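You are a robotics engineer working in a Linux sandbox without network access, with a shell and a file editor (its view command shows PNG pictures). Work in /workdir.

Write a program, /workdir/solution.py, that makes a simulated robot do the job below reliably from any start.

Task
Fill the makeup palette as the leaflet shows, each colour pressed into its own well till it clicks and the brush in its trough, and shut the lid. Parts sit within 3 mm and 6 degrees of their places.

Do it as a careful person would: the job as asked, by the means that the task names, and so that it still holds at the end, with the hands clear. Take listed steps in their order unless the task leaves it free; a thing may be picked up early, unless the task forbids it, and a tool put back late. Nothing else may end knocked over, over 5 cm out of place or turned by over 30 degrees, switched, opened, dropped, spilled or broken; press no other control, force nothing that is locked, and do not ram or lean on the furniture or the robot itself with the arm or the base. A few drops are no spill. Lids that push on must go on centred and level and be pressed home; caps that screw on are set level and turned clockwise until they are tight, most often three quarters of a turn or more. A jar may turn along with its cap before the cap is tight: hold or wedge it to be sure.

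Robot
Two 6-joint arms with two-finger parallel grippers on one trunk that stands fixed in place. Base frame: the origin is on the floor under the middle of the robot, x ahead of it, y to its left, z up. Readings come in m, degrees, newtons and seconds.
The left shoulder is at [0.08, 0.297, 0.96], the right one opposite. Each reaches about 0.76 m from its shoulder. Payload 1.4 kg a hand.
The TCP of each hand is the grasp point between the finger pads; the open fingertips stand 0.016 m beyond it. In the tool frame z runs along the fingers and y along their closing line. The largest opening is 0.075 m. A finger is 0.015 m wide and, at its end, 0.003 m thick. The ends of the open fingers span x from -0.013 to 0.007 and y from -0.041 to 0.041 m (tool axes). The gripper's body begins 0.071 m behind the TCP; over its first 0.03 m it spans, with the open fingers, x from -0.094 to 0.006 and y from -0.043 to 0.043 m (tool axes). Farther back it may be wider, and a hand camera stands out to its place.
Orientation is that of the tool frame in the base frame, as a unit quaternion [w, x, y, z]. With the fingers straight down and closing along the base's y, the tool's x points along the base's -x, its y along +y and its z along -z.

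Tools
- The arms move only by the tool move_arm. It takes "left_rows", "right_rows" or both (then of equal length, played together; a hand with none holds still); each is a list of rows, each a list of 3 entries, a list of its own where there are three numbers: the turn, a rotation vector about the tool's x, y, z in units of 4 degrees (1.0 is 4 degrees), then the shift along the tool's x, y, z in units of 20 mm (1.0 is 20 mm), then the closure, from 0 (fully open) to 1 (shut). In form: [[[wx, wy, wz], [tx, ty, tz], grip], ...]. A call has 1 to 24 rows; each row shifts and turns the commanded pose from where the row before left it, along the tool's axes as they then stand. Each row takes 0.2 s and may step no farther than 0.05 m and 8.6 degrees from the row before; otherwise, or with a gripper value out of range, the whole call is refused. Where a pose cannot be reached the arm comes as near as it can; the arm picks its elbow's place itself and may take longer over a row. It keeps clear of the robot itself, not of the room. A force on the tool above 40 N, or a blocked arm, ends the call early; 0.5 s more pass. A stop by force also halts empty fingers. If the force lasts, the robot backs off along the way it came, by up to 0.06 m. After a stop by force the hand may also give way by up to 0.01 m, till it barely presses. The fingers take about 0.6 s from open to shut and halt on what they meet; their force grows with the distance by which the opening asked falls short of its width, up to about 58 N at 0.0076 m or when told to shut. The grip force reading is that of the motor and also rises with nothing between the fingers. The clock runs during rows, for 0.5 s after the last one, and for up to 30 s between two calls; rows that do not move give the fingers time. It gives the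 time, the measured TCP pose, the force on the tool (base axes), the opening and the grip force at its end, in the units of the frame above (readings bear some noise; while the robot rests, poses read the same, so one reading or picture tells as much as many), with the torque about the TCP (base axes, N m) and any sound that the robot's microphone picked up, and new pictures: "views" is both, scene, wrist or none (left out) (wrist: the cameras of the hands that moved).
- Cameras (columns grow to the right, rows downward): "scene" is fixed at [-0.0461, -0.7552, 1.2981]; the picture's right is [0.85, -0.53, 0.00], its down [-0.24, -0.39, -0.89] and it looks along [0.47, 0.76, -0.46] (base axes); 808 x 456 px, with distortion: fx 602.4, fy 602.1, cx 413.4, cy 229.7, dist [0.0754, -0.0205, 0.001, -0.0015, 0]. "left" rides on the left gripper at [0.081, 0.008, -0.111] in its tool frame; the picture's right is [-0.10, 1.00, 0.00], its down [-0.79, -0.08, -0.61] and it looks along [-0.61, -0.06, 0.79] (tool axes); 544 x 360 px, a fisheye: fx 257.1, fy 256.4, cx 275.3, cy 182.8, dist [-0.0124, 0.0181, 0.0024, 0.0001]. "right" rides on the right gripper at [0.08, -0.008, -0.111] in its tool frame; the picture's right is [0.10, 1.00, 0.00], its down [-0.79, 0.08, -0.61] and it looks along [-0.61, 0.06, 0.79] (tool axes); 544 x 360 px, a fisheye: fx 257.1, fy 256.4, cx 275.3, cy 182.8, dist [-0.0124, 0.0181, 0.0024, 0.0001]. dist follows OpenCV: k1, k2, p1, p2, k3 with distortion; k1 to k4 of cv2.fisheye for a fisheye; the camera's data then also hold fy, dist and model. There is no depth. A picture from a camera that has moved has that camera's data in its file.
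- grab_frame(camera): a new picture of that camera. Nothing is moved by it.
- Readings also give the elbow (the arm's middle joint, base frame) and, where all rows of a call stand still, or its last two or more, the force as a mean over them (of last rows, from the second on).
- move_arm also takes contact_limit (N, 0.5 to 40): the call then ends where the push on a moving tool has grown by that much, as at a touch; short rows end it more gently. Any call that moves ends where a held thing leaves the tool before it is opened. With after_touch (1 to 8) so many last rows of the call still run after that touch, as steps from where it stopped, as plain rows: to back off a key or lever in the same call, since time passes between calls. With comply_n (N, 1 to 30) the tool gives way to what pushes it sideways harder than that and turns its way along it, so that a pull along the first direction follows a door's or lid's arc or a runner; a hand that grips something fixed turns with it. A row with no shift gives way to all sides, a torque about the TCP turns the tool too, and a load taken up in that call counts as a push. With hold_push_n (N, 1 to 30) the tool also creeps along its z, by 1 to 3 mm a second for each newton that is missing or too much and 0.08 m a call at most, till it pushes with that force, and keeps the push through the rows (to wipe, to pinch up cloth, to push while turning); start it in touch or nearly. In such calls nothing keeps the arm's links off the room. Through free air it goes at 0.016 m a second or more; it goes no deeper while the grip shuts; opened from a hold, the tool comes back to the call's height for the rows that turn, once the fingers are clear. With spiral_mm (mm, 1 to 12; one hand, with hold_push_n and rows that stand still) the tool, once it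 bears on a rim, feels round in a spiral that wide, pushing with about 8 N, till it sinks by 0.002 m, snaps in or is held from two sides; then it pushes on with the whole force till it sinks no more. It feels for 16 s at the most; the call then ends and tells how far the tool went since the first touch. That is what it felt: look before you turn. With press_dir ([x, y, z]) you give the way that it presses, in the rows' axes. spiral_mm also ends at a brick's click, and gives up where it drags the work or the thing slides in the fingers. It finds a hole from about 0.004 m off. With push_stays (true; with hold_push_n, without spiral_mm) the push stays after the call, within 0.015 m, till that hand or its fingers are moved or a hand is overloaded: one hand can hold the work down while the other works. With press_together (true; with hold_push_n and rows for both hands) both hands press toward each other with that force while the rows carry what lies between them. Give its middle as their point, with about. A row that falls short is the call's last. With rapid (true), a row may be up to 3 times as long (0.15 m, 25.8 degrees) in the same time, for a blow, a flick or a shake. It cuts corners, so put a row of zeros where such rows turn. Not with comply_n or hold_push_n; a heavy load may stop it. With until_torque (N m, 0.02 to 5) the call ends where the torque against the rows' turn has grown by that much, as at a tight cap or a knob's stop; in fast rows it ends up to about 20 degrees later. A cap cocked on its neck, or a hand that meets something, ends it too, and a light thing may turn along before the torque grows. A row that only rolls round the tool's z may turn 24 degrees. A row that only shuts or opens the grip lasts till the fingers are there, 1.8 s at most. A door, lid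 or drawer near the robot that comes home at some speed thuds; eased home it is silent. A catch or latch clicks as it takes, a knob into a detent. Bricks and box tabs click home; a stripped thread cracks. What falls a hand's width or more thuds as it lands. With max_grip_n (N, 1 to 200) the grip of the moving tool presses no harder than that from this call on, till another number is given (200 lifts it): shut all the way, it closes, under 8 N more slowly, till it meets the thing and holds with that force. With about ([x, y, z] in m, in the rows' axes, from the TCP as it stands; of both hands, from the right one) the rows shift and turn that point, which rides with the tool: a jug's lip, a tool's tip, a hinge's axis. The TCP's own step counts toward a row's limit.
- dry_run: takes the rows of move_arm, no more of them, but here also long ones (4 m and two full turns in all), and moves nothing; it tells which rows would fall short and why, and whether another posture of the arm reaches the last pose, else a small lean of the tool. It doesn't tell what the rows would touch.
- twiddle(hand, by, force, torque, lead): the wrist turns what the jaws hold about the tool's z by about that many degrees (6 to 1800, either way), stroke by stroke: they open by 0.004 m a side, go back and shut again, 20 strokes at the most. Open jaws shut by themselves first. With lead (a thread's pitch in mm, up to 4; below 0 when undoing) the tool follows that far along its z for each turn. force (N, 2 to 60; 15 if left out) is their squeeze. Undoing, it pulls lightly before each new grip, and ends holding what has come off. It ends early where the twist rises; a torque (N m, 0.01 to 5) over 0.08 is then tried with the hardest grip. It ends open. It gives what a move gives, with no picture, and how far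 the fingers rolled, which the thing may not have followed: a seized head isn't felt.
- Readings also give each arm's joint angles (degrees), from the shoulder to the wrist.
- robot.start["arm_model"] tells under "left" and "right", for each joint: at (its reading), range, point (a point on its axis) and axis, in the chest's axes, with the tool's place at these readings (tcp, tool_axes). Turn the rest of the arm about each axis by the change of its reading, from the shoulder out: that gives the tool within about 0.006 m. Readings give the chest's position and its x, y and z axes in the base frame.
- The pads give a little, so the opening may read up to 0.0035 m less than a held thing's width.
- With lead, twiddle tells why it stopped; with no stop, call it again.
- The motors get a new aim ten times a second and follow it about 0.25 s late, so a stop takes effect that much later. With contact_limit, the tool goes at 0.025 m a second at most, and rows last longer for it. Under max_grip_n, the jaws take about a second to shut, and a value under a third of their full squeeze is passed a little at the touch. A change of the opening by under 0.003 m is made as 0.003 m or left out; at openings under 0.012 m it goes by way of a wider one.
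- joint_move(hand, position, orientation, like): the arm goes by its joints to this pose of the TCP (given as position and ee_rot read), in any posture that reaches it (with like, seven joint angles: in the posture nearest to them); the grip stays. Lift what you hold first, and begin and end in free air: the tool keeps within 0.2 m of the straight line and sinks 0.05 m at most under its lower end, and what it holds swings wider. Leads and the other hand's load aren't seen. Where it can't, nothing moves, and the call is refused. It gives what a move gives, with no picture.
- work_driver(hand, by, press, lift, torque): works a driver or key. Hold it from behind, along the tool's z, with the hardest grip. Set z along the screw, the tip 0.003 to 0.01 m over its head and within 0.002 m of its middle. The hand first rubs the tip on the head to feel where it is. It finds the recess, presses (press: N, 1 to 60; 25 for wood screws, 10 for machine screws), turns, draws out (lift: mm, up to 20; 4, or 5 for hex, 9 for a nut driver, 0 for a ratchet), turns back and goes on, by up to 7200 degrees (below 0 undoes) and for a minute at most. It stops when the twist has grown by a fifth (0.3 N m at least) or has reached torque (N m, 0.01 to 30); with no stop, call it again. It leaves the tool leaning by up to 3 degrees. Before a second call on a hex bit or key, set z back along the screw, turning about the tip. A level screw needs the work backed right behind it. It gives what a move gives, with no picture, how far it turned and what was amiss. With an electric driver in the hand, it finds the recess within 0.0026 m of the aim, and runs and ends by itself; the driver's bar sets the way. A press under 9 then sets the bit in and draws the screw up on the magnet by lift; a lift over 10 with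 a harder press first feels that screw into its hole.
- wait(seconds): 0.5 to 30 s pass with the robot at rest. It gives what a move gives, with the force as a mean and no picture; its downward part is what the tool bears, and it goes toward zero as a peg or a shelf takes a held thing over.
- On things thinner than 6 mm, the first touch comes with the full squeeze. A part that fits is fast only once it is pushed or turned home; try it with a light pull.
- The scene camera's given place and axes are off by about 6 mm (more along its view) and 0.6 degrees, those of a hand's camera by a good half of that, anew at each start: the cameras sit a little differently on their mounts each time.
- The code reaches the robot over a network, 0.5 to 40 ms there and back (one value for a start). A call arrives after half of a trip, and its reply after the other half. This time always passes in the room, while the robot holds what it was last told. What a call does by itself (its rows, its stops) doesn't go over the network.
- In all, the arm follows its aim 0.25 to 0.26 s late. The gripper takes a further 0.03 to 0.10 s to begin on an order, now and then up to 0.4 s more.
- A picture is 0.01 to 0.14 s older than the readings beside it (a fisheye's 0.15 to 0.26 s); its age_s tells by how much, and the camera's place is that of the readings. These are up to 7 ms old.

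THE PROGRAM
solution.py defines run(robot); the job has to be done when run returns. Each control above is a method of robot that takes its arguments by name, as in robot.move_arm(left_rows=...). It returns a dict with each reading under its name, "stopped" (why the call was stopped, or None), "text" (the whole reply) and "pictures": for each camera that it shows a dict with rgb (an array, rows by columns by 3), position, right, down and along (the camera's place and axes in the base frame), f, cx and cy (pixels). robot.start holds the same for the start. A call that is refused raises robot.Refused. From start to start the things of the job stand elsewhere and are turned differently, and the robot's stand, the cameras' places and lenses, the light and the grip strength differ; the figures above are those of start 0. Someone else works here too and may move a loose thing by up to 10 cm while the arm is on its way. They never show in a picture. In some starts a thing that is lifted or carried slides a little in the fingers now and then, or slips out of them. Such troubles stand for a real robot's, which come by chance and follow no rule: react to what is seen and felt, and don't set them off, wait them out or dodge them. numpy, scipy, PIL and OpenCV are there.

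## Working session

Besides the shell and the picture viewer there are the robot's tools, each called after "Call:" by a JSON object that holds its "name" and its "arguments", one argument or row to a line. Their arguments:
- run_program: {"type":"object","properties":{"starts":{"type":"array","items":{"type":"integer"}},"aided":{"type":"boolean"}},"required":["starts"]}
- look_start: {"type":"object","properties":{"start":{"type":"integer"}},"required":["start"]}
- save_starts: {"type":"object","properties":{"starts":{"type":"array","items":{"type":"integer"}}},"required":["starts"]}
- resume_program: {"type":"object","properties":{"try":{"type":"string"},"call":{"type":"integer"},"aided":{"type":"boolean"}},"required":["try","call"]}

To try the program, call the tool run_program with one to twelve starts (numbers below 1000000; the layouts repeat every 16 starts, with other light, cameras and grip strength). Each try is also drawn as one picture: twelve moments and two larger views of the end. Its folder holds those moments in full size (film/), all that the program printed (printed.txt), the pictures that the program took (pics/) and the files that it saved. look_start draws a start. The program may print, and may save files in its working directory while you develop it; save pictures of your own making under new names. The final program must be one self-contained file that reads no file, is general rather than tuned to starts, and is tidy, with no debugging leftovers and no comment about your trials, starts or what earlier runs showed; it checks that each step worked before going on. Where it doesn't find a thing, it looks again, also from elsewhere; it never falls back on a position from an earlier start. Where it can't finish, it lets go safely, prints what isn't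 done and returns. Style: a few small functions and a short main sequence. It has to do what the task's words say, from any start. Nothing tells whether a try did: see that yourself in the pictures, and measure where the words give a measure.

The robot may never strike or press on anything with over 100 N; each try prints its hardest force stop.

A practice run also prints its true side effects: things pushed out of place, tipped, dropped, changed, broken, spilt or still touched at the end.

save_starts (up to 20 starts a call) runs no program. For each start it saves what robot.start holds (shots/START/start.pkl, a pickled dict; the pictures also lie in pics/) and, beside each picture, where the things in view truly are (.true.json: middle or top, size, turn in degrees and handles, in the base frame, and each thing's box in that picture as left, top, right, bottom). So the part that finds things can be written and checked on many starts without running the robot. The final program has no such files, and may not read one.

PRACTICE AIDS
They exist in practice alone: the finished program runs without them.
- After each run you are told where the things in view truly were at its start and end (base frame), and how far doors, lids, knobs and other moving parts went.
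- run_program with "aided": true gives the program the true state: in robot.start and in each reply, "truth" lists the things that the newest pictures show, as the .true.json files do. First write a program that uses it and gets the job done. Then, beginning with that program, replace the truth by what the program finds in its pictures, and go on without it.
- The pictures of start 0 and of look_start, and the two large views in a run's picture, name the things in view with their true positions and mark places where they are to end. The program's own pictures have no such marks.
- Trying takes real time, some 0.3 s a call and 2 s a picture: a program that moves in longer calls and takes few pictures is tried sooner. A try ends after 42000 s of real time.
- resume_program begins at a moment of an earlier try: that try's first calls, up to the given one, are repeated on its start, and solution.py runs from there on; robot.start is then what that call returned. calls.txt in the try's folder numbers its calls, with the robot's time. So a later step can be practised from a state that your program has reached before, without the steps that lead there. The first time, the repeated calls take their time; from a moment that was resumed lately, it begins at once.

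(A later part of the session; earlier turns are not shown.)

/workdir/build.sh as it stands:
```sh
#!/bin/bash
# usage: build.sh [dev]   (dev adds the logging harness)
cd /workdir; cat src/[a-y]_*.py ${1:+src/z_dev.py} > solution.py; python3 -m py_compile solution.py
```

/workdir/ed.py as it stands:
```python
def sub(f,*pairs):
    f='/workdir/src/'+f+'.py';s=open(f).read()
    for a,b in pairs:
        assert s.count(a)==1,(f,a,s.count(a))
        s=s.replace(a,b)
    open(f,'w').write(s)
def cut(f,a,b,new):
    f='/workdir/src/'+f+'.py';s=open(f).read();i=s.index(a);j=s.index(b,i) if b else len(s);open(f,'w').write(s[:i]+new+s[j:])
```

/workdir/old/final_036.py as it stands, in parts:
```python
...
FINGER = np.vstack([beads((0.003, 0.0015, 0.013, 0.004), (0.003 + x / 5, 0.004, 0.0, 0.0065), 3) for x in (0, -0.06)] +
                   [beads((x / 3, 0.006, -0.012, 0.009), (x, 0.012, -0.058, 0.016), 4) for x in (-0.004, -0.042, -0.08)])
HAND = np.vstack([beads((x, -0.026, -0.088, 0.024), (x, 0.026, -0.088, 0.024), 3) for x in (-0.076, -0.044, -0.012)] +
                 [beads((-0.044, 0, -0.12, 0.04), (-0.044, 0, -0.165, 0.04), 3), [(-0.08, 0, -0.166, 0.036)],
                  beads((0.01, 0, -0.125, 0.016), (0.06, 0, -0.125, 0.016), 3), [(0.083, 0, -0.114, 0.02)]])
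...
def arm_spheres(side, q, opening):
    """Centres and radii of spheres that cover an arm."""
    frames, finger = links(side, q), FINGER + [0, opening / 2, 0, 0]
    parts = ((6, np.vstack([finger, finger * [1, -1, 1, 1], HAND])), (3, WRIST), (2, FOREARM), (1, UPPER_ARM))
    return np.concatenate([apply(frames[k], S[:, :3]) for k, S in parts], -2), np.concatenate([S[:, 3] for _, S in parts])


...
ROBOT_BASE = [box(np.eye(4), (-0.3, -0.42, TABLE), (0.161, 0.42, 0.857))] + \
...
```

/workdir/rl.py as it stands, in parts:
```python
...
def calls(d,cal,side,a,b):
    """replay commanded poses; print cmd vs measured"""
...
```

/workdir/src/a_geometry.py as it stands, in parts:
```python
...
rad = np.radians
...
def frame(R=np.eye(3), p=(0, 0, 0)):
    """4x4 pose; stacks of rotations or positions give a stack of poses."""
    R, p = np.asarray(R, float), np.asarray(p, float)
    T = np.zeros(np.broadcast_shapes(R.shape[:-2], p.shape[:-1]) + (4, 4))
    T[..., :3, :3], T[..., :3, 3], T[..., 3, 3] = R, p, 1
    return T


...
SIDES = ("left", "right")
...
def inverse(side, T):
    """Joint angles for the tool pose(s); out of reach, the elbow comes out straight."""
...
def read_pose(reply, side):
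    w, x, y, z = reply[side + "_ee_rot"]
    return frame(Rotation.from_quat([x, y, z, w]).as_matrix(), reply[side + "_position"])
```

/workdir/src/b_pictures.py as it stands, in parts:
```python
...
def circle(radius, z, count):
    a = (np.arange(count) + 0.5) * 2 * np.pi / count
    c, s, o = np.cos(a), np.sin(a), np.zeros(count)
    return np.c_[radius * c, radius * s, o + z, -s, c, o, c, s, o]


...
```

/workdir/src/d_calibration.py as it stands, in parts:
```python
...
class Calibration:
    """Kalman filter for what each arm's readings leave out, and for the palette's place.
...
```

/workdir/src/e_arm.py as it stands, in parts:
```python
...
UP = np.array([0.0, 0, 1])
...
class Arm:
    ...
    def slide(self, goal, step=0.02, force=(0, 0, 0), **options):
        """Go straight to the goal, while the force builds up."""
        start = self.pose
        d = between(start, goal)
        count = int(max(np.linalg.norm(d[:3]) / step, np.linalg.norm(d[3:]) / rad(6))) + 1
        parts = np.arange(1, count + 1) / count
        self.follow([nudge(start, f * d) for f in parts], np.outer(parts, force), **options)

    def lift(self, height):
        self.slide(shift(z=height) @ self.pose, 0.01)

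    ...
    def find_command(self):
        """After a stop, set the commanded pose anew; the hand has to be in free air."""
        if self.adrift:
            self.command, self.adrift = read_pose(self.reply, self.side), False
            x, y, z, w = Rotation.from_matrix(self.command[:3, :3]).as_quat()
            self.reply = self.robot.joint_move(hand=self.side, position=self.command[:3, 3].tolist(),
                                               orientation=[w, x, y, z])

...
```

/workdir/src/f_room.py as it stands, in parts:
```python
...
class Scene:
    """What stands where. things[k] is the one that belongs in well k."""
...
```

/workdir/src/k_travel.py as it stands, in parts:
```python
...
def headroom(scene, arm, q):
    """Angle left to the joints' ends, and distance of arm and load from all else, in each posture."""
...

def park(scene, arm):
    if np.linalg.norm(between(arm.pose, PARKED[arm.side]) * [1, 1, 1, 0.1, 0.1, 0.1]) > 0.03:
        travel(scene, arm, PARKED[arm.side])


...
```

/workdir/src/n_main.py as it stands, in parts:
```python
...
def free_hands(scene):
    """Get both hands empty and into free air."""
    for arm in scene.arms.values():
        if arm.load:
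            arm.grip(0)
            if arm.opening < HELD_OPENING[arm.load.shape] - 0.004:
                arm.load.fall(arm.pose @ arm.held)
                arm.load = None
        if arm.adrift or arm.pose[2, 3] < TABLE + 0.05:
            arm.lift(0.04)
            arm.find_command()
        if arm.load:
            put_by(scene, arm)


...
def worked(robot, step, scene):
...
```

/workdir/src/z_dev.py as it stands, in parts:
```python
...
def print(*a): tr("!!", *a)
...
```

```bash
cd /workdir && python - <<'E'
import glob,json,re
L=[l.split() for l in open('runs/036_start305/calls.txt')]
t=[0]+[float(l[1]) for l in L]
d=[round(b-a,1) for a,b in zip(t,t[1:])]
for i in range(0,len(d),25): print(i+1, ' '.join('%.1f'%x for x in d[i:i+25]))
E
head -3 runs/037_start305/calls.txt; ls runs/037_start305/pics | grep png | tr '\n' ' '; grep "look ->" runs/037_start305/trace.txt | awk '{print $2}' | tr '\n' ' '
```

```text
1 1.6 1.7 0.7 1.2 0.7 2.2 0.7 2.4 0.7 2.2 0.7 1.8 0.8 3.0 0.7 1.1 0.7 2.2 0.8 2.3 0.8 2.1 0.8 2.0 0.7
26 13.7 2.4 0.8 2.5 3.5 0.8 2.1 1.2 1.1 1.3 1.4 0.7 1.1 0.7 1.5 1.1 4.9 0.8 1.4 1.1 0.9 0.8 0.9 1.1 1.6
51 0.9 3.6 0.7 2.2 1.1 1.1 0.9 0.8 0.9 0.8 0.7 1.5 1.1 2.4 0.7 1.6 1.1 0.9 1.1 1.3 0.8 1.1 1.6 2.1 0.7
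76 1.0 1.1 1.9 1.0 0.9 0.8 1.2 0.9 1.0 1.0 0.9 0.9 1.3 1.4 3.6 1.1 3.7 0.8 2.2 1.2 1.1 0.7 1.0 1.5 1.2
101 4.9 0.7 1.6 1.1 1.0 0.9 1.3 0.7 1.2 1.5 2.2 0.7 0.9 1.1 1.8 1.1 1.0 0.8 1.1 0.9 1.0 0.9 0.9 1.4 1.1
126 1.2 3.5 0.7 2.1 1.2 1.1 0.9 0.7 1.0 0.9 1.8 1.1 4.3 0.8 1.5 1.1 1.0 0.9 1.1 1.4 0.7 0.7 1.2 1.5 2.1
151 0.8 0.9 1.1 2.1 1.7 0.7 0.7 0.8 1.1 1.1 1.0 0.9 0.9 1.1 1.3 1.3 1.2 3.7 0.7 2.5 1.1 1.1 1.0 0.7 1.2
176 1.8 1.1 5.5 0.7 1.8 1.0 0.9 0.9 1.1 1.2 1.3 0.9 1.5 0.7 0.7 1.2 1.1 1.5 2.2 0.9 0.9 1.1 1.0 0.7 1.6
201 1.0 0.9 1.1 1.3 0.8 0.7 1.1 1.0 1.6 2.1 0.8 0.9 1.1 5.3 0.7 3.0 0.9 0.7 1.2 0.9 0.9 0.9 1.0 1.1 1.3
226 1.4 3.0 0.7 3.7 0.8 2.3 1.2 1.1 0.9 0.8 1.0 0.7 1.4 1.1 4.6 0.7 1.8 1.1 0.9 1.0 1.4 0.7 1.2 1.5 2.1
251 0.8 0.7 1.1 2.0 1.1 0.9 0.8 1.1 0.9 0.9 1.0 0.9 0.9 1.0 1.3 1.3 1.2 4.4 0.7 2.4 1.2 1.1 0.9 0.8 1.0
276 0.7 1.6 1.1 4.2 0.7 1.6 1.1 0.9 1.0 1.3 0.7 1.2 1.5 2.1 0.7 1.0 1.1 1.9 1.0 0.7 0.7 1.2 0.9 0.9 1.0
301 0.9 0.9 1.4 1.3 1.2 5.1 0.7 2.5 1.2 1.1 0.9 0.8 1.3 1.5 1.1 3.3 0.7 1.6 1.1 1.0 0.9 1.3 1.0 0.8 0.9
326 1.6 2.1 0.7 1.0 1.1 1.9 1.8 1.0 0.7 0.7 1.3 1.2 1.1 0.9 1.0 0.9 0.9 1.4 1.3 1.0 5.0 0.8 2.5 1.1 1.1
351 1.0 0.7 1.1 1.7 1.2 5.6 1.3 0.8 1.6 1.1 0.9 1.1 1.3 0.9 1.4 1.0 0.7 1.1 1.0 1.5 2.1 0.7 1.0 1.1 4.3
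376 0.7 2.9 1.0 0.7 1.1 0.9 1.0 0.9 0.9 1.2 1.2 1.1 2.5 2.2 0.7 3.5 0.9 3.7 0.7 6.0 0.8 2.2 0.7 1.9 0.7
401 0.7 0.8 0.7 0.7 0.8 0.7 0.7 0.8 0.7 0.7 1.0 1.5 1.9 2.4 0.8 2.6 1.1 1.4 0.9 0.8 1.1 0.7 0.7 1.5 1.2
426 4.7 0.7 1.5 1.1 0.9 0.9 0.8 0.9 1.2 0.9 1.5 0.7 2.9 1.1 1.3 1.0 0.9 0.8 1.1 0.7 0.8 1.4 1.1 4.3 0.8
451 1.6 1.3 0.9 1.1 1.0 1.3 0.7 0.8 1.1 0.9 1.6 2.1 0.7 1.0 1.1 2.1 1.4 0.9 0.7 0.9 1.1 0.9 1.0 0.9 0.9
476 0.9 1.0 1.3 1.3 1.3 3.8 0.7 2.9 1.1 1.3 0.9 1.2 0.7 1.1 0.8 0.7 1.5 1.2 3.9 0.7 1.8 1.3 1.0 0.9 0.9
501 1.4 0.7 0.7 1.2 0.9 1.5 2.2 0.7 1.3 1.2 1.9 1.1 1.0 0.7 1.2 1.0 0.9 0.9 1.0 0.9 0.9 1.3 1.4 1.2 3.4
526 0.7 2.8 1.2 1.1 0.9 0.9 0.8 1.1 0.8 0.7 1.5 1.1 3.4 0.7 1.6 1.1 1.0 0.9 0.9 1.4 0.7 0.8 1.2 1.5 2.1
551 0.9 0.9 0.9 1.1 2.0 0.9 1.2 0.7 0.7 1.1 1.0 1.1 0.9 1.0 0.9 0.9 0.9 1.2 1.3 1.2 2.8 0.7 3.0 0.9 1.1
576 1.4 1.1 1.1 1.1 0.8 1.2 1.3 1.1 2.6 0.7 1.8 1.1 1.0 1.0 1.3 0.7 1.2 0.9 1.5 2.2 0.7 0.9 1.1 2.0 1.1
601 0.9 0.8 1.1 0.9 1.0 0.9 0.9 1.0 0.9 1.1 1.1 1.0 4.0 0.7 2.7 1.1 1.4 0.9 1.1 0.8 1.2 0.8 0.7 1.5 1.2
626 3.6 0.7 1.7 1.1 0.9 1.0 1.3 0.7 1.1 1.0 1.5 2.1 0.8 0.7 1.1 1.3 1.2 0.9 0.8 1.1 1.1 0.9 1.0 0.9 1.1
651 1.1 1.3 2.7 0.7 3.5 4.1 1.7 1.0 5.3 0.7 1.1 0.8 3.5 0.9 1.4 1.1 1.1 1.0 0.9 0.9 0.9 1.2 1.1 2.7
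1 1.6 s move_arm
2 3.3 s move_arm
3 4.0 s move_arm
000_left.png 000_right.png 000_scene.png 006_left.png 008_left.png 011_left.png 013_left.png 016_left.png 021_right.png 023_right.png 026_right.png 028_right.png 031_right.png 035_right.png 040_left.png 046_left.png 054_left.png 068_right.png 072_right.png 077_right.png 086_right.png 119_left.png 124_right.png 129_right.png 138_right.png 170_left.png 176_left.png 183_left.png 212_left.png 218_left.png 224_left.png 243_left.png 276_left.png 283_left.png 289_left.png 319_left.png 324_left.png 330_left.png 359_left.png 365_left.png 371_left.png 404_left.png 409_left.png 416_left.png 451_right.png 455_right.png 460_right.png 471_right.png 476_right.png 481_right.png 509_right.png 513_right.png 520_right.png 547_right.png 552_right.png 557_right.png 585_right.png 590_right.png 596_right.png 624_right.png 629_right.png 634_right.png 659_right.png 5 7 9 11 13 17 19 21 23 25 28 32 37 43 55 58 62 69 97 101 106 114 142 148 154 181 186 191 209 240 246 252 280 285 290 318 323 329 360 365 372 405 409 414 424 429 434 461 465 471 498 502 507 534 539 545 572 577 582 606 
```

```bash
cd /workdir && grep -l "out of reach" runs/*/trace.txt | head -20; grep -h -B3 -A6 "\*\* .*out of reach" runs/0[23]*/trace.txt | cut -c1-170 | head -80
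```

```text
runs/021_start17/trace.txt
runs/022_start17/trace.txt
runs/022_start23/trace.txt
runs/022_start24/trace.txt
runs/023_start38/trace.txt
runs/025_start52/trace.txt
runs/026_start60/trace.txt
runs/031_start101/trace.txt
runs/031_start85/trace.txt
runs/032_start117/trace.txt
 216.9 148 pick_up -> 26.90 [ 0.3  0.  11.7]
 216.9 148 put_down (0.465,0.050,120)
 216.9 148  route -> left 3 [468.   44.8 798.3] yaw 120 tilt -19
 223.1 150  ** left hand out of reach, approached as far as the arm can row 1 (row 1: joint 6 at its end (1 is at the shoulder); short by 0.003 m and 6.0 degrees)
 223.1 150 !! Trouble: left hand out of reach, approached as far as the arm can
 224.7 151 ** left hand out of reach, approached as far as the arm can row 5 (row 5: joint 4, 6 at its end (1 is at the shoulder); short by 0.007 m and 0.0 degrees)
 224.7 151 !! Trouble: left hand out of reach, approached as far as the arm can
 225.6 152 ** left hand out of reach, approached as far as the arm can row 2 (row 2: joint 4, 6 at its end (1 is at the shoulder); short by 0.006 m and 1.0 degrees)
 225.6 152 !! Trouble: left hand out of reach, approached as far as the arm can
 226.6 153 ** left hand out of reach, approached as far as the arm can row 2 (row 2: joint 4, 6 at its end (1 is at the shoulder); short by 0.006 m and 1.0 degrees)
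 226.6 153 !! Trouble: left hand out of reach, approached as far as the arm can
 227.5 154 ** left hand out of reach, approached as far as the arm can row 2 (row 2: joint 4, 6 at its end (1 is at the shoulder); short by 0.006 m and 1.0 degrees)
 227.5 154 !! Trouble: left hand out of reach, approached as far as the arm can
 228.5 155 ** left hand out of reach, approached as far as the arm can row 2 (row 2: joint 4, 6 at its end (1 is at the shoulder); short by 0.006 m and 1.0 degrees)
 228.5 155 !! Trouble: left hand out of reach, approached as far as the arm can
 229.4 156 ** left hand out of reach, approached as far as the arm can row 2 (row 2: joint 4, 6 at its end (1 is at the shoulder); short by 0.007 m and 1.0 degrees)
 229.4 156 !! Trouble: left hand out of reach, approached as far as the arm can
 230.2 157 ** left hand out of reach, approached as far as the arm can row 1 (row 1: joint 4, 6 at its end (1 is at the shoulder); short by 0.004 m and 0.0 degrees)
 230.2 157 !! Trouble: left hand out of reach, approached as far as the arm can
 231.1 158 ** left hand out of reach, approached as far as the arm can row 2 (row 2: joint 4, 6 at its end (1 is at the shoulder); short by 0.006 m and 1.0 degrees)
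 231.1 158 !! Trouble: left hand out of reach, approached as far as the arm can
 232.1 159 ** left hand out of reach, approached as far as the arm can row 2 (row 2: joint 4, 6 at its end (1 is at the shoulder); short by 0.008 m and 1.0 degrees)
 232.1 159 !! Trouble: left hand out of reach, approached as far as the arm can
 232.8 160 ** left hand out of reach, approached as far as the arm can row 1 (row 1: joint 4, 6 at its end (1 is at the shoulder); short by 0.004 m and 0.0 degrees)
 232.8 160 !! Trouble: left hand out of reach, approached as far as the arm can
 233.6 161 ** left hand out of reach, approached as far as the arm can row 1 (row 1: joint 4, 6 at its end (1 is at the shoulder); short by 0.004 m and 0.0 degrees)
 233.6 161 !! Trouble: left hand out of reach, approached as far as the arm can
 234.3 162 ** left hand out of reach, approached as far as the arm can row 1 (row 1: joint 4, 6 at its end (1 is at the shoulder); short by 0.005 m and 1.0 degrees)
 234.3 162 !! Trouble: left hand out of reach, approached as far as the arm can
 235.0 163 ** left hand out of reach, approached as far as the arm can row 1 (row 1: joint 4, 6 at its end (1 is at the shoulder); short by 0.004 m and 1.0 degrees)
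 235.0 163 !! Trouble: left hand out of reach, approached as far as the arm can
 235.0 163 route -> left 3 [ 240.  300. 1000.] yaw 0 tilt 0
--
 490.0 364 pick_up -> 27.00 [-2.7  0.  11.6]
 490.0 364 put_down (0.390,0.050,90)
 490.0 364  route -> left 3 [390.   44.  798.6] yaw 90 tilt -12
 497.6 366  ** left hand out of reach, approached as far as the arm can row 8 (row 8: joint 6 at its end (1 is at the shoulder); short by 0.005 m and 7.0 degrees)
 497.6 366 !! Trouble: left hand out of reach, approached as far as the arm can
 499.8 368 put_down (0.390,0.050,30)
 499.8 368  route -> left 2 [384.8  47.  798.6] yaw 30 tilt -12
 503.0 370  look -> #37 left
 503.0 370  check_load -> 1.00 x,y,z [-4.   0.3 11.5] tilt 1.13 err vs palette [ 1.7 -3.2  1.6] true tilt 1
 505.5 372  touch -> 1.00 err [0.4 0.  0.8] F 3.70
--
 376.9 158  refit -> False
 376.9 158  notice -> [0]
 379.6 159  settle -> [0.6 1.8 1.8]
 387.0 168  ** right hand out of reach, approached as far as the arm can row 1 (row 1: the arm would meet the robot's body; short by 0.006 m and 1.0 degrees)
 387.0 168 !! Trouble: right hand out of reach, approached as far as the arm can
 389.2 170 plan_relay -> 2.01
 389.2 170 route -> right 2 [ 240. -300. 1000.] yaw 0 tilt 0
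 393.1 171 pick_up 0 (0.200,-0.032,-91) 1
 394.8 172  route -> left 3 [208.7 -32.5 812.5] yaw -1 tilt 15
 401.0 174  look -> #42 left
--
 875.7 512    settle -> [-5.7  1.8  6.5]
 880.4 516    touch -> 7.00 err [ 9.  -2.9  4.3] F 5.50
 884.0 518   ease_in -> False [ 6.4 -3.2  3.4  0.8 -1.1 -0.1] F 7.70
 885.5 520   ** left hand out of reach, approached as far as the arm can row 1 (row 1: the arm is stretched; short by 0.005 m and 0.0 degrees)
 885.5 520 !! Trouble: left hand out of reach, approached as far as the arm can
 888.5 523 put_down (0.523,0.153,-89)
 888.5 523  route -> left 4 [523.1 162.5 798.9] yaw -89 tilt -25
 894.3 525  look -> #70 left
 894.3 525  check_load -> True x,y,z [-1.6  0.1 12.5] tilt 1.59 err vs palette [ 5.  -2.2  0.1] true tilt 2
 898.7 529  touch -> 7.00 err [ 1.9 -0.3 -0.3] F 3.90
```

```bash
cd /workdir && cat > solution.py <<'E'
def run(robot):
    s = robot.start
    print(s["text"][:1500])
    for k in range(2):
        r = robot.move_arm(right_rows=[[[0, 0, 0], [0, 0, 0], 0.0]])
        print({a: b for a, b in r.items() if "reach" in a or a in ("right_position", "right_joint angles", "stopped")})
    try:
        r = robot.joint_move(hand="right", position=r["right_position"], orientation=r["right_ee_rot"])
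        print("joint_move in place ok", r["right_position"], r["right_joint angles"])
    except robot.Refused as e:
        print("refused", e)
    try:
        r = robot.joint_move(hand="right", position=[0.24, -0.3, 1.0], orientation=[0, 0, 1, 0])
        print("joint_move park ok", r["right_position"], r["right_joint angles"])
    except robot.Refused as e:
        print("refused", e)
E
sed -n 1,60p src/g_plan.py; grep -n "JOINT_LOW\|JOINT_HIGH\|PARKED =" src/*.py | head
```

```text
# ---------------------------------------------------------------- choosing grips
# A cost is near 0 for an easy pose, near 1 for an awkward one and infinite for one that can't be had.

TILTS = rad([-25, -20, -15, -5, 5, 12, 19, 26, 33, 39, 44, 48, 51])
TURNS = {shape: spin(2, np.arange(n) * 2 * np.pi / n) for shape, n in (("square", 4), ("round", 16), ("brush", 2))}
GRIPS = {**TURNS, "square": spin(2, rad([way + askew for askew in (0, 22.5, 45, 67.5) for way in (0, 90, 180, 270)]))}
SPAN, ASKEW_SPAN = {"square": 0.048, "round": 0.048, "brush": 0.034}, 0.007
WAYS = [(1, 1), (1, -1), (-1, 1), (-1, -1)]
GRIP_HEIGHT, HOVER = 0.007, 0.05
PAD = np.array([0.0015, 0, 0.012])


def hold(tilt):
    """Tool pose for gripping a thing, in the thing's frame."""
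    T = pointing(0, tilt) @ frame(p=-PAD)
    return shift(z=GRIP_HEIGHT - apply(T, [(x, 0, TIP[2]) for x in (-0.001, 0.007)])[:, 2].min()) @ T


HOLDS = np.array([hold(tilt) for tilt in TILTS])
TILT_COST = ((TILTS - rad(14)) / rad(40)) ** 2
STEEP_COST = ((TILTS - TILTS.clip(rad(-5), rad(35))) / rad(14)) ** 2


def backed(T, distance=HOVER):
    """The pose drawn up and back along the fingers."""
    return frame(p=distance * unit(2 * UP - T[..., :3, 2])) @ T


def tipped(shape, way, back=1.0, lean=1.0):
    """A thing over its well, drawn back from one corner and leaning so that this corner dips in first."""
    corner, slope = np.r_[np.multiply(way, CORNER[shape]), 0], lean * rad(np.multiply(way, SLOPE[shape]))
    return frame(turn([-slope[1], slope[0], 0]), corner - back * BACK[shape] * np.r_[way, 0]) @ frame(p=-corner)


CORNER = {"square": (0.014, 0.014), "round": (0.0106, 0.0106), "brush": (0.055, 0.0065)}
SLOPE = {"square": (14, 14), "round": (14, 14), "brush": (3.5, 24)}
BACK = {"square": 0.006, "round": 0.006, "brush": 0.005}


def margins(scene, side, poses, opening, boxes, touched=()):
    """Angle left to the joints' ends and distance left to the boxes. Only the fingers may meet the table and touched."""
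    q = scene.calibration.joints(side, poses)
    room, distance = joint_room(q), np.full(q.shape[:-1], -1.0)
    able = room > rad(3)
    centres, radii = arm_spheres(side, inverse(side, poses[able]), opening)
    finger = np.arange(len(radii)) < 2 * len(FINGER)
    free = np.minimum(clearance(centres[:, finger], radii[finger], boxes) + 0.003,
                      clearance(centres[:, ~finger], radii[~finger], [TABLE_TOP, *boxes, *touched]))
    near = centres[:, :2 * len(FINGER) + len(HAND), 0].min(1) < 0.25
    as_read = clearance(*arm_spheres(side, q[able][near], opening), ROBOT_BASE)  # the robot's own guard goes by this
    free[near] = np.minimum(free[near], 0.7 * as_read + 0.0025)
    distance[able] = free
    return room, distance


def strain(*arguments):
    """Cost of tool poses; takes what margins takes."""
    room, free = margins(*arguments)
    cost = 1.5 * np.maximum(1 - room / rad(22), 0) ** 2 + np.maximum(1 - free / 0.025, 0) ** 2
    return np.where(free > 0.006, cost, np.inf)
src/a_geometry.py:112:JOINT_LOW, JOINT_HIGH = rad([-100, -80, -63, -172, -78, -112]), rad([100, 112, 80, -4, 78, 112])
src/a_geometry.py:152:    return np.minimum(q - JOINT_LOW, JOINT_HIGH - q).min(-1)
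src/e_arm.py:55:            goal = forward(self.side, q.clip(JOINT_LOW + 0.01, JOINT_HIGH - 0.01))
src/f_room.py:77:PARKED = {side: shift(0.24, SHOULDER[side][1], 1.0) @ DOWN for side in SIDES}
```

Call:
{"name": "resume_program", "arguments": {
  "try": "036_start305",
  "call": 399
}}

```text
start 305: the program ran to its end; ended at 558 s after 4 calls; force stops 0; side effects: none; picture: runs/038_start305/film.png
truly, at the start (base frame, m): makeup palette middle [0.382, -0.094, 0.746], turned -82.0 degrees; palette brush middle [0.384, -0.295, 0.746], turned 83.0 degrees; eye shadow pan middle [0.188, 0.051, 0.746], turned -146.0 degrees; eye shadow pan middle [0.29, 0.209, 0.746], turned -13.0 degrees; eye shadow pan middle [0.437, 0.076, 0.746], turned -123.0 degrees; eye shadow pan middle [0.369, 0.214, 0.746], turned 131.0 degrees; eye shadow pan middle [0.421, 0.13, 0.746], turned 168.0 degrees; eye shadow pan middle [0.269, 0.102, 0.746], turned -109.0 degrees; eye shadow pan middle [0.259, 0.011, 0.746], turned 41.0 degrees; eye shadow pan middle [0.371, 0.297, 0.746], turned -142.0 degrees; blush pan middle [0.189, -0.195, 0.746], turned 90.0 degrees; blush pan middle [0.219, -0.403, 0.746], turned 53.0 degrees; blush pan middle [0.289, -0.275, 0.746], turned 38.0 degrees; blush pan middle [0.456, -0.366, 0.746], turned -174.0 degrees; palette leaflet middle [0.584, 0.255, 0.873], turned -90.0 degrees; palette lid middle [0.5, -0.078, 0.814], turned to 118.0 degrees (shut 0.0, open 118.0)
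truly, at the end (base frame, m): makeup palette middle [0.379, -0.09, 0.746], turned -82.0 degrees; palette brush middle [0.384, -0.295, 0.746], turned 83.0 degrees; eye shadow pan middle [0.41, 0.007, 0.753], turned -82.0 degrees; eye shadow pan middle [0.417, -0.039, 0.753], turned 98.0 degrees; eye shadow pan middle [0.424, -0.084, 0.753], turned -82.0 degrees; eye shadow pan middle [0.43, -0.13, 0.753], turned 8.0 degrees; eye shadow pan middle [0.367, 0.001, 0.753], turned -81.0 degrees; eye shadow pan middle [0.373, -0.045, 0.753], turned 8.0 degrees; eye shadow pan middle [0.38, -0.09, 0.753], turned 98.0 degrees; eye shadow pan middle [0.387, -0.136, 0.753], turned 98.0 degrees; blush pan middle [0.186, -0.277, 0.746], turned 90.0 degrees; blush pan middle [0.219, -0.403, 0.746], turned 53.0 degrees; blush pan middle [0.289, -0.275, 0.746], turned 38.0 degrees; blush pan middle [0.456, -0.366, 0.746], turned -174.0 degrees; door lever middle [0.039, 0.522, 1.021], turned to -0.0 degrees (shut 0.0, open 40.0); palette leaflet middle [0.584, 0.255, 0.873], turned -90.0 degrees
truly, parts that move: palette lid turns from 0 (shut) to 118 (open) degrees: 118 at the start, 118 to 118 on the way, 118 at the end; door lever turns from 0 (shut) to 40 (open) degrees: -0 at the start, -0 to -0 on the way, -0 at the end
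t: 554.2
left_position: [0.2409, 0.2947, 0.9996]
left_ee_rot: [0.003, -0.021, 1.0, -0.01]
left_contact_force: [2.5, -1.7, 1.3]
left_torque: [-0.04, -0.03, -0.05]
left_opening: 0.0751
left_grasp_force: 0.0
left_joint angles: [0.1, -10.5, 0.0, 109.6, 80.5, 88.9, 2.5]
left_elbow: [0.0321, 0.2999, 1.22]
right_position: [0.1864, -0.2763, 0.8113]
right_ee_rot: [-0.129, -0.18, 0.975, -0.011]
right_contact_force: [0.1, -0.3, 1.9]
right_torque: [0.0, 0.02, -0.04]
right_opening: 0.0481
right_grasp_force: 0.1
right_joint angles: [13.6, 9.6, 0.0, 142.3, 42.9, 90.4, -7.2]
right_elbow: [0.1221, -0.285, 1.2201]
right hand out of reach, approached as far as the arm can: row 1 (row 1: the arm would meet the robot's body; short by 0.01 m and 1.0 degrees)
right joints allow a turn about the tool's z of: [0.0, 0.0]
chest position: [0.0001, -0.0001, 0.9601]
chest axes: [[1.0, 0.0, 0.0], [0.0, 1.0, 0.0], [0.0, 0.0, 1.0]]
head pan, tilt: [-10.5, 67.0]
{'stopped': None, 'right_position': [0.1857, -0.2765, 0.8108], 'right_joint angles': [13.6, 9.9, 0.0, 142.3, 42.9, 90.4, -7.2]}
{'stopped': None, 'right_position': [0.1857, -0.2766, 0.8108], 'right_joint angles': [13.6, 9.9, 0.0, 142.3, 42.9, 90.4, -7.2]}
joint_move in place ok [0.1855, -0.2765, 0.8108] [13.5, 10.0, 0.0, 142.3, 42.9, 90.3, -7.2]
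joint_move park ok [0.2399, -0.3006, 0.9962] [0.2, -10.0, 0.0, 110.1, 80.4, 90.4, -0.3]
```

```bash
cd /workdir && sed -n 1,135p src/f_room.py
```

```text
# ---------------------------------------------------------------- keeping clear of the room

def beads(a, b, count):
    """Spheres (x, y, z, radius) strung from a to b."""
    return np.linspace(a, b, count)


FINGER = np.vstack([beads((0.003, 0.0015, 0.013, 0.004), (0.003 + x / 5, 0.004, 0.0, 0.0065), 3) for x in (0, -0.06)] +
                   [beads((x / 3, 0.006, -0.012, 0.009), (x, 0.012, -0.058, 0.016), 4) for x in (-0.004, -0.042, -0.08)])
HAND = np.vstack([beads((x, -0.026, -0.088, 0.024), (x, 0.026, -0.088, 0.024), 3) for x in (-0.076, -0.044, -0.012)] +
                 [beads((-0.044, 0, -0.12, 0.04), (-0.044, 0, -0.165, 0.04), 3), [(-0.08, 0, -0.166, 0.036)],
                  beads((0.01, 0, -0.125, 0.016), (0.06, 0, -0.125, 0.016), 3), [(0.083, 0, -0.114, 0.02)]])
WRIST = beads((0, 0, 0, 0.042), (0, 0, -0.074, 0.042), 3)
FOREARM = beads((0, 0, 0.03, 0.055), (0.22, 0, 0.06, 0.04), 6)
UPPER_ARM = beads((0, 0, 0.08, 0.05), (0, 0, 0.264, 0.055), 4)


def arm_spheres(side, q, opening):
    """Centres and radii of spheres that cover an arm."""
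    frames, finger = links(side, q), FINGER + [0, opening / 2, 0, 0]
    parts = ((6, np.vstack([finger, finger * [1, -1, 1, 1], HAND])), (3, WRIST), (2, FOREARM), (1, UPPER_ARM))
    return np.concatenate([apply(frames[k], S[:, :3]) for k, S in parts], -2), np.concatenate([S[:, 3] for _, S in parts])


def box(T, low, high):
    """Pose of the middle and half size of a box given by two corners in the frame T."""
    low, high = np.array(low, float), np.array(high, float)
    return T @ frame(p=(low + high) / 2), (high - low) / 2


def clearance(centres, radii, boxes):
    """Least distance between the spheres of each posture and the boxes, up to 0.05 m."""
    least = np.full(len(centres), 0.05)
    low, high = centres.min(0, initial=9) - radii[:, None], centres.max(0, initial=-9) + radii[:, None]
    for T, half in boxes:
        reach = np.abs(T[:3, :3]) @ half + 0.05
        near = ((low < T[:3, 3] + reach) & (high > T[:3, 3] - reach)).all(1)
        if near.any():
            outside = np.maximum(np.abs((centres[:, near] - T[:3, 3]) @ T[:3, :3]) - half, 0)
            least = np.minimum(least, (np.sqrt(np.einsum("...i,...i", outside, outside)) - radii[near]).min(1))
    return least


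def lid_frame(palette, angle):
    """Frame on the hinge with y out along the lid and z away from its outer face."""
    return palette @ shift(0, *HINGE) @ spin(0, -angle) @ spin(2, np.pi)


def lid_box(palette, angle):
    return box(lid_frame(palette, angle), (-0.122, 0, -0.002), (0.122, LID_LENGTH + 0.006, LID_THICKNESS))


def lid_bars(palette, angle):
    """The frame around the lid's clear pane."""
    T = lid_frame(palette, angle)
    return [box(T, (x - 0.008, 0, -0.001), (x + 0.008, LID_LENGTH, 0.016)) for x in (-0.115, 0.115)] + \
        [box(T, (-0.12, y - 0.009, -0.001), (0.12, y + 0.009, 0.016)) for y in (LID_LENGTH - 0.008, 0.007)]


def palette_box(palette):
    return box(palette, (*np.negative(PALETTE_HALF), 0), (*PALETTE_HALF, WELL_FLOOR + HEIGHT))


def thing_box(shape, pose):
    hx, hy = HALF[shape]
    return box(pose, (-hx, -hy, 0), (hx, hy, HEIGHT))


def thing_spheres(shape):
    return beads((-0.048, 0, 0.0065, 0.009), (0.048, 0, 0.0065, 0.009), 7) if shape == "brush" else \
        np.array([[x, y, 0.0065, 0.009] for x in (-0.008, 0.008) for y in (-0.008, 0.008)])


ROBOT_BASE = [box(np.eye(4), (-0.3, -0.42, TABLE), (0.161, 0.42, 0.857))] + \
             [box(shift(0.06, y), (-0.05, -0.05, 0), (0.05, 0.05, 0.93)) for y in (0.3, -0.3)]
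TABLE_TOP = box(np.eye(4), (0, -1, 0), (2, 1, TABLE))
PARKED = {side: shift(0.24, SHOULDER[side][1], 1.0) @ DOWN for side in SIDES}


class Thing:
    """A pan or the brush. It is seated once it lies in its well and fast once it has been pressed home.

    While it may be lying on the palette, fallen holds the place where it fell. sides are the arms that can get it.
    failed and jammed weigh against the grips that have been tried for taking it and for setting it in."""

    def __init__(self, shape, pose, colour):
        self.shape, self.pose, self.colour = shape, pose, colour
        self.seated, self.fast, self.lost, self.fallen, self.sides = False, False, False, None, SIDES
        self.failed, self.jammed = (np.zeros((len(SIDES), ways, len(TILTS))) for ways in (len(GRIPS[shape]), 1))

    def move_to(self, pose):
        """Of the poses that look the same as this one, take the one that is turned least."""
        change = heading(pose) - heading(self.pose)
        period = {"square": np.pi / 2, "round": 1e-6, "brush": 2 * np.pi}[self.shape]
        self.pose, self.lost, self.fallen = pose @ spin(2, wrap(change, period) - change), False, None

    def fall(self, pose):
        self.pose, self.seated, self.lost, self.fallen = levelled(pose), False, True, levelled(pose)[:3, 3]


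class Scene:
    """What stands where. things[k] is the one that belongs in well k."""

    def __init__(self, calibration, arms):
        self.calibration, self.arms, self.rng = calibration, arms, np.random.default_rng(0)
        self.things, self.leaflet, self.table_hue, self.lid, self.palette_lost = [], None, {}, LID_OPEN, True
        self.ground, self.failed_ribs = np.array([[0.3, -0.3], [0.3, 0.26], [0.5, 0]], np.float32), []

    @property
    def empty(self):
        return [k for k in range(len(WELLS)) if not (self.things and self.things[k].seated)]

    @property
    def open_wells(self):
        return [k for k in range(len(WELLS)) if not (self.things and self.things[k].fast)]

    @property
    def palette(self):
        return self.calibration.palette()

    def loose(self, but=None):
        away = [but] + [arm.load for arm in self.arms.values()]
        return [thing for thing in self.things if not thing.seated and thing not in away]

    def loose_boxes(self, but):
        return [thing_box(thing.shape, thing.pose) for thing in self.loose(but)]

    def seated_boxes(self):
        return [thing_box(thing.shape, self.palette @ seat(k)) for k, thing in enumerate(self.things) if thing.seated]

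    def map_ground(self):
        """Only the area among the things is taken to be table."""
        points = [apply(thing.pose, corners(thing.shape)) for thing in self.things]
        points += [apply(self.palette, box_corners(*PALETTE_HALF, 0, 0)), apply(self.leaflet, LEAFLET_FOOT)]
        self.ground = cv2.convexHull(np.vstack(points)[:, :2].astype(np.float32))[:, 0]
```

```bash
cd /workdir && sed -n 100,155p src/a_geometry.py && cp old/final_036.py /tmp/final036.py && cd /tmp && python - <<'E'
from final036 import *
r={"right_position":[0.1864,-0.2763,0.8113],"right_ee_rot":[-0.129,-0.18,0.975,-0.011]}
T=read_pose(r,"right"); q=inverse("right",T)
print(np.degrees(q))
c,rad_=arm_spheres("right",q[None],0.048)
for b in ROBOT_BASE:
    Tb,half=b
    out=np.maximum(np.abs((c[0]-Tb[:3,3])@Tb[:3,:3])-half,0); d=np.linalg.norm(out,axis=1)-rad_
    i=np.argsort(d)[:4]; print(i,d[i].round(4),c[0][i].round(3).tolist())
print(len(FINGER),len(HAND))
E
```

```text
def pointing(yaw, tilt):
    """Tool axes with the fingers down, leaning by tilt toward the heading yaw."""
    return spin(2, yaw) @ spin(1, -np.asarray(tilt)) @ DOWN


# ---------------------------------------------------------------- the arms' kinematics

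SIDES = ("left", "right")
SHOULDER = {"left": np.array([0.06, 0.3, 0.96]), "right": np.array([0.06, -0.3, 0.96])}
JOINT_AXES = (2, 1, 1, 1, 0, 2)
JOINT_STEPS = np.array([[0, 0, 0], [0.02, 0, 0], [0, 0, 0.264], [0.245, 0, 0.06], [0, 0, -0.074], [0, 0, 0]])
WRIST_TO_TOOL = shift(-0.044, 0, -0.1663) @ DOWN
JOINT_LOW, JOINT_HIGH = rad([-100, -80, -63, -172, -78, -112]), rad([100, 112, 80, -4, 78, 112])


def links(side, q):
    """Frames of the six joints and of the tool."""
    T, out = frame(p=SHOULDER[side]), []
    for j, (axis, step) in enumerate(zip(JOINT_AXES, JOINT_STEPS)):
        T = T @ frame(p=step) @ spin(axis, q[..., j])
        out.append(T)
    return out + [T @ WRIST_TO_TOOL]


def sweeps(joints, point):
    """Velocity of a point of the hand for each joint's turn."""
    return np.stack([np.cross(T[..., :3, axis], point - T[..., :3, 3]) for T, axis in zip(joints, JOINT_AXES)], -2)


def forward(side, q):
    return links(side, q)[-1]


def inverse(side, T):
    """Joint angles for the tool pose(s); out of reach, the elbow comes out straight."""
    W = T @ inv(WRIST_TO_TOOL)
    w = W[..., :3, 3] - SHOULDER[side]
    swing = np.arctan2(w[..., 1], w[..., 0])
    R = spin(2, -swing) @ W
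    pitch = np.arctan2(R[..., 0, 2], R[..., 2, 2])
    r = np.hypot(w[..., 0], w[..., 1]) + 0.074 * np.sin(pitch) - 0.02
    h = w[..., 2] + 0.074 * np.cos(pitch)
    upper, fore = 0.264, np.hypot(0.245, 0.06)
    bend = np.arccos(np.clip((r * r + h * h - upper ** 2 - fore ** 2) / (2 * upper * fore), -1, 1))
    lift = np.arctan2(r, h) - np.arctan2(fore * np.sin(bend), upper + fore * np.cos(bend))
    elbow = bend - np.arctan2(0.245, 0.06)
    return np.stack([swing, lift, elbow, pitch - lift - elbow, -np.arcsin(np.clip(R[..., 1, 2], -1, 1)),
                     np.arctan2(R[..., 1, 0], R[..., 1, 1])], -1)


def joint_room(q):
    """Angle left to the nearest end of a joint's range; below 0 the pose is out of reach."""
    return np.minimum(q - JOINT_LOW, JOINT_HIGH - q).min(-1)


def read_pose(reply, side):
[ 13.64487539   9.61621091  52.32820756 -47.07128337  -0.43363132
   7.21834221]
[2 1 0 3] [0.0063 0.0064 0.0065 0.0065] [[0.174, -0.251, 0.813], [0.173, -0.253, 0.806], [0.171, -0.254, 0.8], [0.171, -0.254, 0.8]]
[17 38 13 41] [0.4687 0.4713 0.472  0.4736] [[0.26, -0.211, 0.848], [0.268, -0.22, 0.878], [0.226, -0.224, 0.858], [0.239, -0.231, 0.886]]
[52 51  2  1] [0.0124 0.04   0.0573 0.0574] [[0.14, -0.297, 0.943], [0.163, -0.289, 0.947], [0.174, -0.251, 0.813], [0.173, -0.253, 0.806]]
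18 17
```

```bash
cd /workdir && cat > /tmp/e.py <<'E'
import sys; sys.path.insert(0, '/workdir')
from ed import *
sub('k_travel', ('''def park(scene, arm):''', '''def get_clear(scene, arm):
    """Rise into free air, veering a little if the way straight up leaves little room."""
    goals = frame(p=np.vstack([0.04 * UP, circle(0.012, 0.04, 8)[:, :3]])) @ arm.pose
    room, free = headroom(scene, arm, inverse(arm.side, goals))
    arm.slide(goals[np.argmax(np.minimum(room / rad(10), 1) + np.minimum(free / 0.015, 1))], 0.01)
    arm.find_command()


def park(scene, arm):'''))
sub('n_main', ('''            arm.lift(0.04)
            arm.find_command()
''', '''            get_clear(scene, arm)
'''))
E
python /tmp/e.py && grep -n -A4 "^def circle" src/*.py && sed -n 135,150p src/f_room.py && ./build.sh && cat >> solution.py <<'E'


def run(robot):
    calibration = Calibration(robot.start)
    scene = Scene(calibration, {side: Arm(robot, side, calibration) for side in SIDES})
    arm = scene.arms["right"]
    arm.adrift, arm.closure = True, 1 - 0.048 / 0.075
    for n in range(15):
        ok = worked(robot, free_hands, scene)
        print(n, ok, arm.reply["right_position"])
        if ok:
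            break
    print(worked(robot, withdraw, scene), arm.reply["right_position"])
E
```

```text
src/b_pictures.py:101:def circle(radius, z, count):
src/b_pictures.py-102-    a = (np.arange(count) + 0.5) * 2 * np.pi / count
src/b_pictures.py-103-    c, s, o = np.cos(a), np.sin(a), np.zeros(count)
src/b_pictures.py-104-    return np.c_[radius * c, radius * s, o + z, -s, c, o, c, s, o]
src/b_pictures.py-105-
        self.ground = cv2.convexHull(np.vstack(points)[:, :2].astype(np.float32))[:, 0]

    def inland(self, points):
        return min(cv2.pointPolygonTest(self.ground, (float(x), float(y)), True) for x, y, _ in points)

    def furniture(self, side):
        """The robot, the leaflet, and whatever may stand beside the table."""
        other = PARKED[SIDES[side == "left"]][1, 3]
        right, left = min(self.ground[:, 1].min() - 0.15, -0.5), max(self.ground[:, 1].max() + 0.09, 0.38)
        boxes = [box(shift(y=other), (0, -0.07, 0.97), (0.34, 0.07, 1.4)),
                 box(shift(y=left), (0, 0, 0), (1, 1, 2)), box(shift(y=right), (0, -1, 0), (1, 0, 2))]
        return boxes + ROBOT_BASE + ([] if self.leaflet is None else [leaflet_box(self.leaflet)])

    def at_palette(self, side, palette):
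        """What a hand that works in the palette has to keep clear of, and what only its fingers may meet."""
        return self.furniture(side) + [lid_box(palette, self.lid)] * int(self.lid > 0.3), [palette_box(palette)]
```

Call:
{"name": "resume_program", "arguments": {
  "try": "036_start305",
  "call": 399
}}

```text
start 305: the program crashed; ended at 554 s after 0 calls; force stops 0; side effects: none; picture: runs/039_start305/film.png
truly, at the start (base frame, m): makeup palette middle [0.382, -0.094, 0.746], turned -82.0 degrees; palette brush middle [0.384, -0.295, 0.746], turned 83.0 degrees; eye shadow pan middle [0.188, 0.051, 0.746], turned -146.0 degrees; eye shadow pan middle [0.29, 0.209, 0.746], turned -13.0 degrees; eye shadow pan middle [0.437, 0.076, 0.746], turned -123.0 degrees; eye shadow pan middle [0.369, 0.214, 0.746], turned 131.0 degrees; eye shadow pan middle [0.421, 0.13, 0.746], turned 168.0 degrees; eye shadow pan middle [0.269, 0.102, 0.746], turned -109.0 degrees; eye shadow pan middle [0.259, 0.011, 0.746], turned 41.0 degrees; eye shadow pan middle [0.371, 0.297, 0.746], turned -142.0 degrees; blush pan middle [0.189, -0.195, 0.746], turned 90.0 degrees; blush pan middle [0.219, -0.403, 0.746], turned 53.0 degrees; blush pan middle [0.289, -0.275, 0.746], turned 38.0 degrees; blush pan middle [0.456, -0.366, 0.746], turned -174.0 degrees; palette leaflet middle [0.584, 0.255, 0.873], turned -90.0 degrees; palette lid middle [0.5, -0.078, 0.814], turned to 118.0 degrees (shut 0.0, open 118.0)
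truly, at the end (base frame, m): makeup palette middle [0.379, -0.09, 0.746], turned -82.0 degrees; palette brush middle [0.384, -0.295, 0.746], turned 83.0 degrees; eye shadow pan middle [0.41, 0.007, 0.753], turned -82.0 degrees; eye shadow pan middle [0.417, -0.039, 0.753], turned 98.0 degrees; eye shadow pan middle [0.424, -0.084, 0.753], turned -82.0 degrees; eye shadow pan middle [0.43, -0.13, 0.753], turned 8.0 degrees; eye shadow pan middle [0.367, 0.001, 0.753], turned -81.0 degrees; eye shadow pan middle [0.373, -0.045, 0.753], turned 8.0 degrees; eye shadow pan middle [0.38, -0.09, 0.753], turned 98.0 degrees; eye shadow pan middle [0.387, -0.136, 0.753], turned 98.0 degrees; blush pan middle [0.186, -0.277, 0.746], turned 90.0 degrees; blush pan middle [0.219, -0.403, 0.746], turned 53.0 degrees; blush pan middle [0.289, -0.275, 0.746], turned 38.0 degrees; blush pan middle [0.456, -0.366, 0.746], turned -174.0 degrees; door lever middle [0.039, 0.522, 1.021], turned to -0.0 degrees (shut 0.0, open 40.0); palette lid middle [0.497, -0.073, 0.814], turned to 118.0 degrees (shut 0.0, open 118.0)
truly, parts that move: palette lid turns from 0 (shut) to 118 (open) degrees: 118 at the start, 118 to 118 on the way, 118 at the end; door lever turns from 0 (shut) to 40 (open) degrees: -0 at the start, -0 to -0 on the way, -0 at the end
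Traceback (most recent call last):
  File "solution.py", line 2230, in run
    calibration = Calibration(robot.start)
  File "solution.py", line 446, in __init__
    self.seat = {s: inv(read_pose(start, s)) @ camera_pose(start["pictures"][s]) for s in SIDES}
                                                           ~~~~~~~~~~~~~~~~~^^^
KeyError: 'left'
```

```bash
cd /workdir && ./build.sh && cat >> solution.py <<'E'


def run(robot):
    start = robot.move_arm(left_rows=[[[0, 0, 0], [0, 0, 0], 0]], right_rows=[[[0, 0, 0], [0, 0, 0], 0.36]], views="both")
    calibration = Calibration(start)
    scene = Scene(calibration, {side: Arm(robot, side, calibration) for side in SIDES})
    arm = scene.arms["right"]
    arm.adrift, arm.closure = True, 1 - 0.048 / 0.075
    for n in range(15):
        ok = worked(robot, free_hands, scene)
        print(n, ok, arm.reply["right_position"])
        if ok:
            break
    print(worked(robot, withdraw, scene), arm.reply["right_position"])
E
```

```text
(no output)
```

Call:
{"name": "resume_program", "arguments": {
  "try": "036_start305",
  "call": 399
}}

```text
start 305: the program ran to its end; ended at 559 s after 4 calls; force stops 0; side effects: none; picture: runs/040_start305/film.png
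truly, at the start (base frame, m): makeup palette middle [0.382, -0.094, 0.746], turned -82.0 degrees; palette brush middle [0.384, -0.295, 0.746], turned 83.0 degrees; eye shadow pan middle [0.188, 0.051, 0.746], turned -146.0 degrees; eye shadow pan middle [0.29, 0.209, 0.746], turned -13.0 degrees; eye shadow pan middle [0.437, 0.076, 0.746], turned -123.0 degrees; eye shadow pan middle [0.369, 0.214, 0.746], turned 131.0 degrees; eye shadow pan middle [0.421, 0.13, 0.746], turned 168.0 degrees; eye shadow pan middle [0.269, 0.102, 0.746], turned -109.0 degrees; eye shadow pan middle [0.259, 0.011, 0.746], turned 41.0 degrees; eye shadow pan middle [0.371, 0.297, 0.746], turned -142.0 degrees; blush pan middle [0.189, -0.195, 0.746], turned 90.0 degrees; blush pan middle [0.219, -0.403, 0.746], turned 53.0 degrees; blush pan middle [0.289, -0.275, 0.746], turned 38.0 degrees; blush pan middle [0.456, -0.366, 0.746], turned -174.0 degrees; palette leaflet middle [0.584, 0.255, 0.873], turned -90.0 degrees; palette lid middle [0.5, -0.078, 0.814], turned to 118.0 degrees (shut 0.0, open 118.0)
truly, at the end (base frame, m): makeup palette middle [0.379, -0.09, 0.746], turned -82.0 degrees; palette brush middle [0.384, -0.295, 0.746], turned 83.0 degrees; eye shadow pan middle [0.41, 0.007, 0.753], turned -82.0 degrees; eye shadow pan middle [0.417, -0.039, 0.753], turned 98.0 degrees; eye shadow pan middle [0.424, -0.084, 0.753], turned -82.0 degrees; eye shadow pan middle [0.43, -0.13, 0.753], turned 8.0 degrees; eye shadow pan middle [0.367, 0.001, 0.753], turned -81.0 degrees; eye shadow pan middle [0.373, -0.045, 0.753], turned 8.0 degrees; eye shadow pan middle [0.38, -0.09, 0.753], turned 98.0 degrees; eye shadow pan middle [0.387, -0.136, 0.753], turned 98.0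 degrees; blush pan middle [0.186, -0.277, 0.746], turned 90.0 degrees; blush pan middle [0.219, -0.403, 0.746], turned 53.0 degrees; blush pan middle [0.289, -0.275, 0.746], turned 38.0 degrees; blush pan middle [0.456, -0.366, 0.746], turned -174.0 degrees; door lever middle [0.039, 0.522, 1.021], turned to -0.0 degrees (shut 0.0, open 40.0); palette leaflet middle [0.584, 0.255, 0.873], turned -90.0 degrees
truly, parts that move: palette lid turns from 0 (shut) to 118 (open) degrees: 118 at the start, 118 to 118 on the way, 118 at the end; door lever turns from 0 (shut) to 40 (open) degrees: -0 at the start, -0 to -0 on the way, -0 at the end
0 True [0.1964, -0.2794, 0.8501]
True [0.2399, -0.3011, 1.0008]
```

```bash
cd /workdir && ./build.sh && python lint.py; md5sum solution.py; wc -l solution.py; diff old/final_036.py solution.py; cp -r src old/src_041; cp solution.py old/final_041.py; tail -3 solution.py
```

```text
unused: {'well_rim', 'hold'}
unused attrs: set()
long lines: [] lines 2226
96703184eadcfad7d40a07d7fe3b0a9b  solution.py
2226 solution.py
1674a1675,1682
> def get_clear(scene, arm):
>     """Rise into free air, veering a little if the way straight up leaves little room."""
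>     goals = frame(p=np.vstack([0.04 * UP, circle(0.012, 0.04, 8)[:, :3]])) @ arm.pose
>     room, free = headroom(scene, arm, inverse(arm.side, goals))
>     arm.slide(goals[np.argmax(np.minimum(room / rad(10), 1) + np.minimum(free / 0.015, 1))], 0.01)
>     arm.find_command()
> 
> 
2172,2173c2180
<             arm.lift(0.04)
<             arm.find_command()
---
>             get_clear(scene, arm)
    undone = [f"well {k + 1} ({SHAPES[k]})" for k in scene.open_wells] + ["the lid"] * bool(scene.lid)
    undone += [] if clear else ["drawing the arms back"]
    print("Not done: " + ", ".join(undone) if undone else "The palette is filled and shut.")
```

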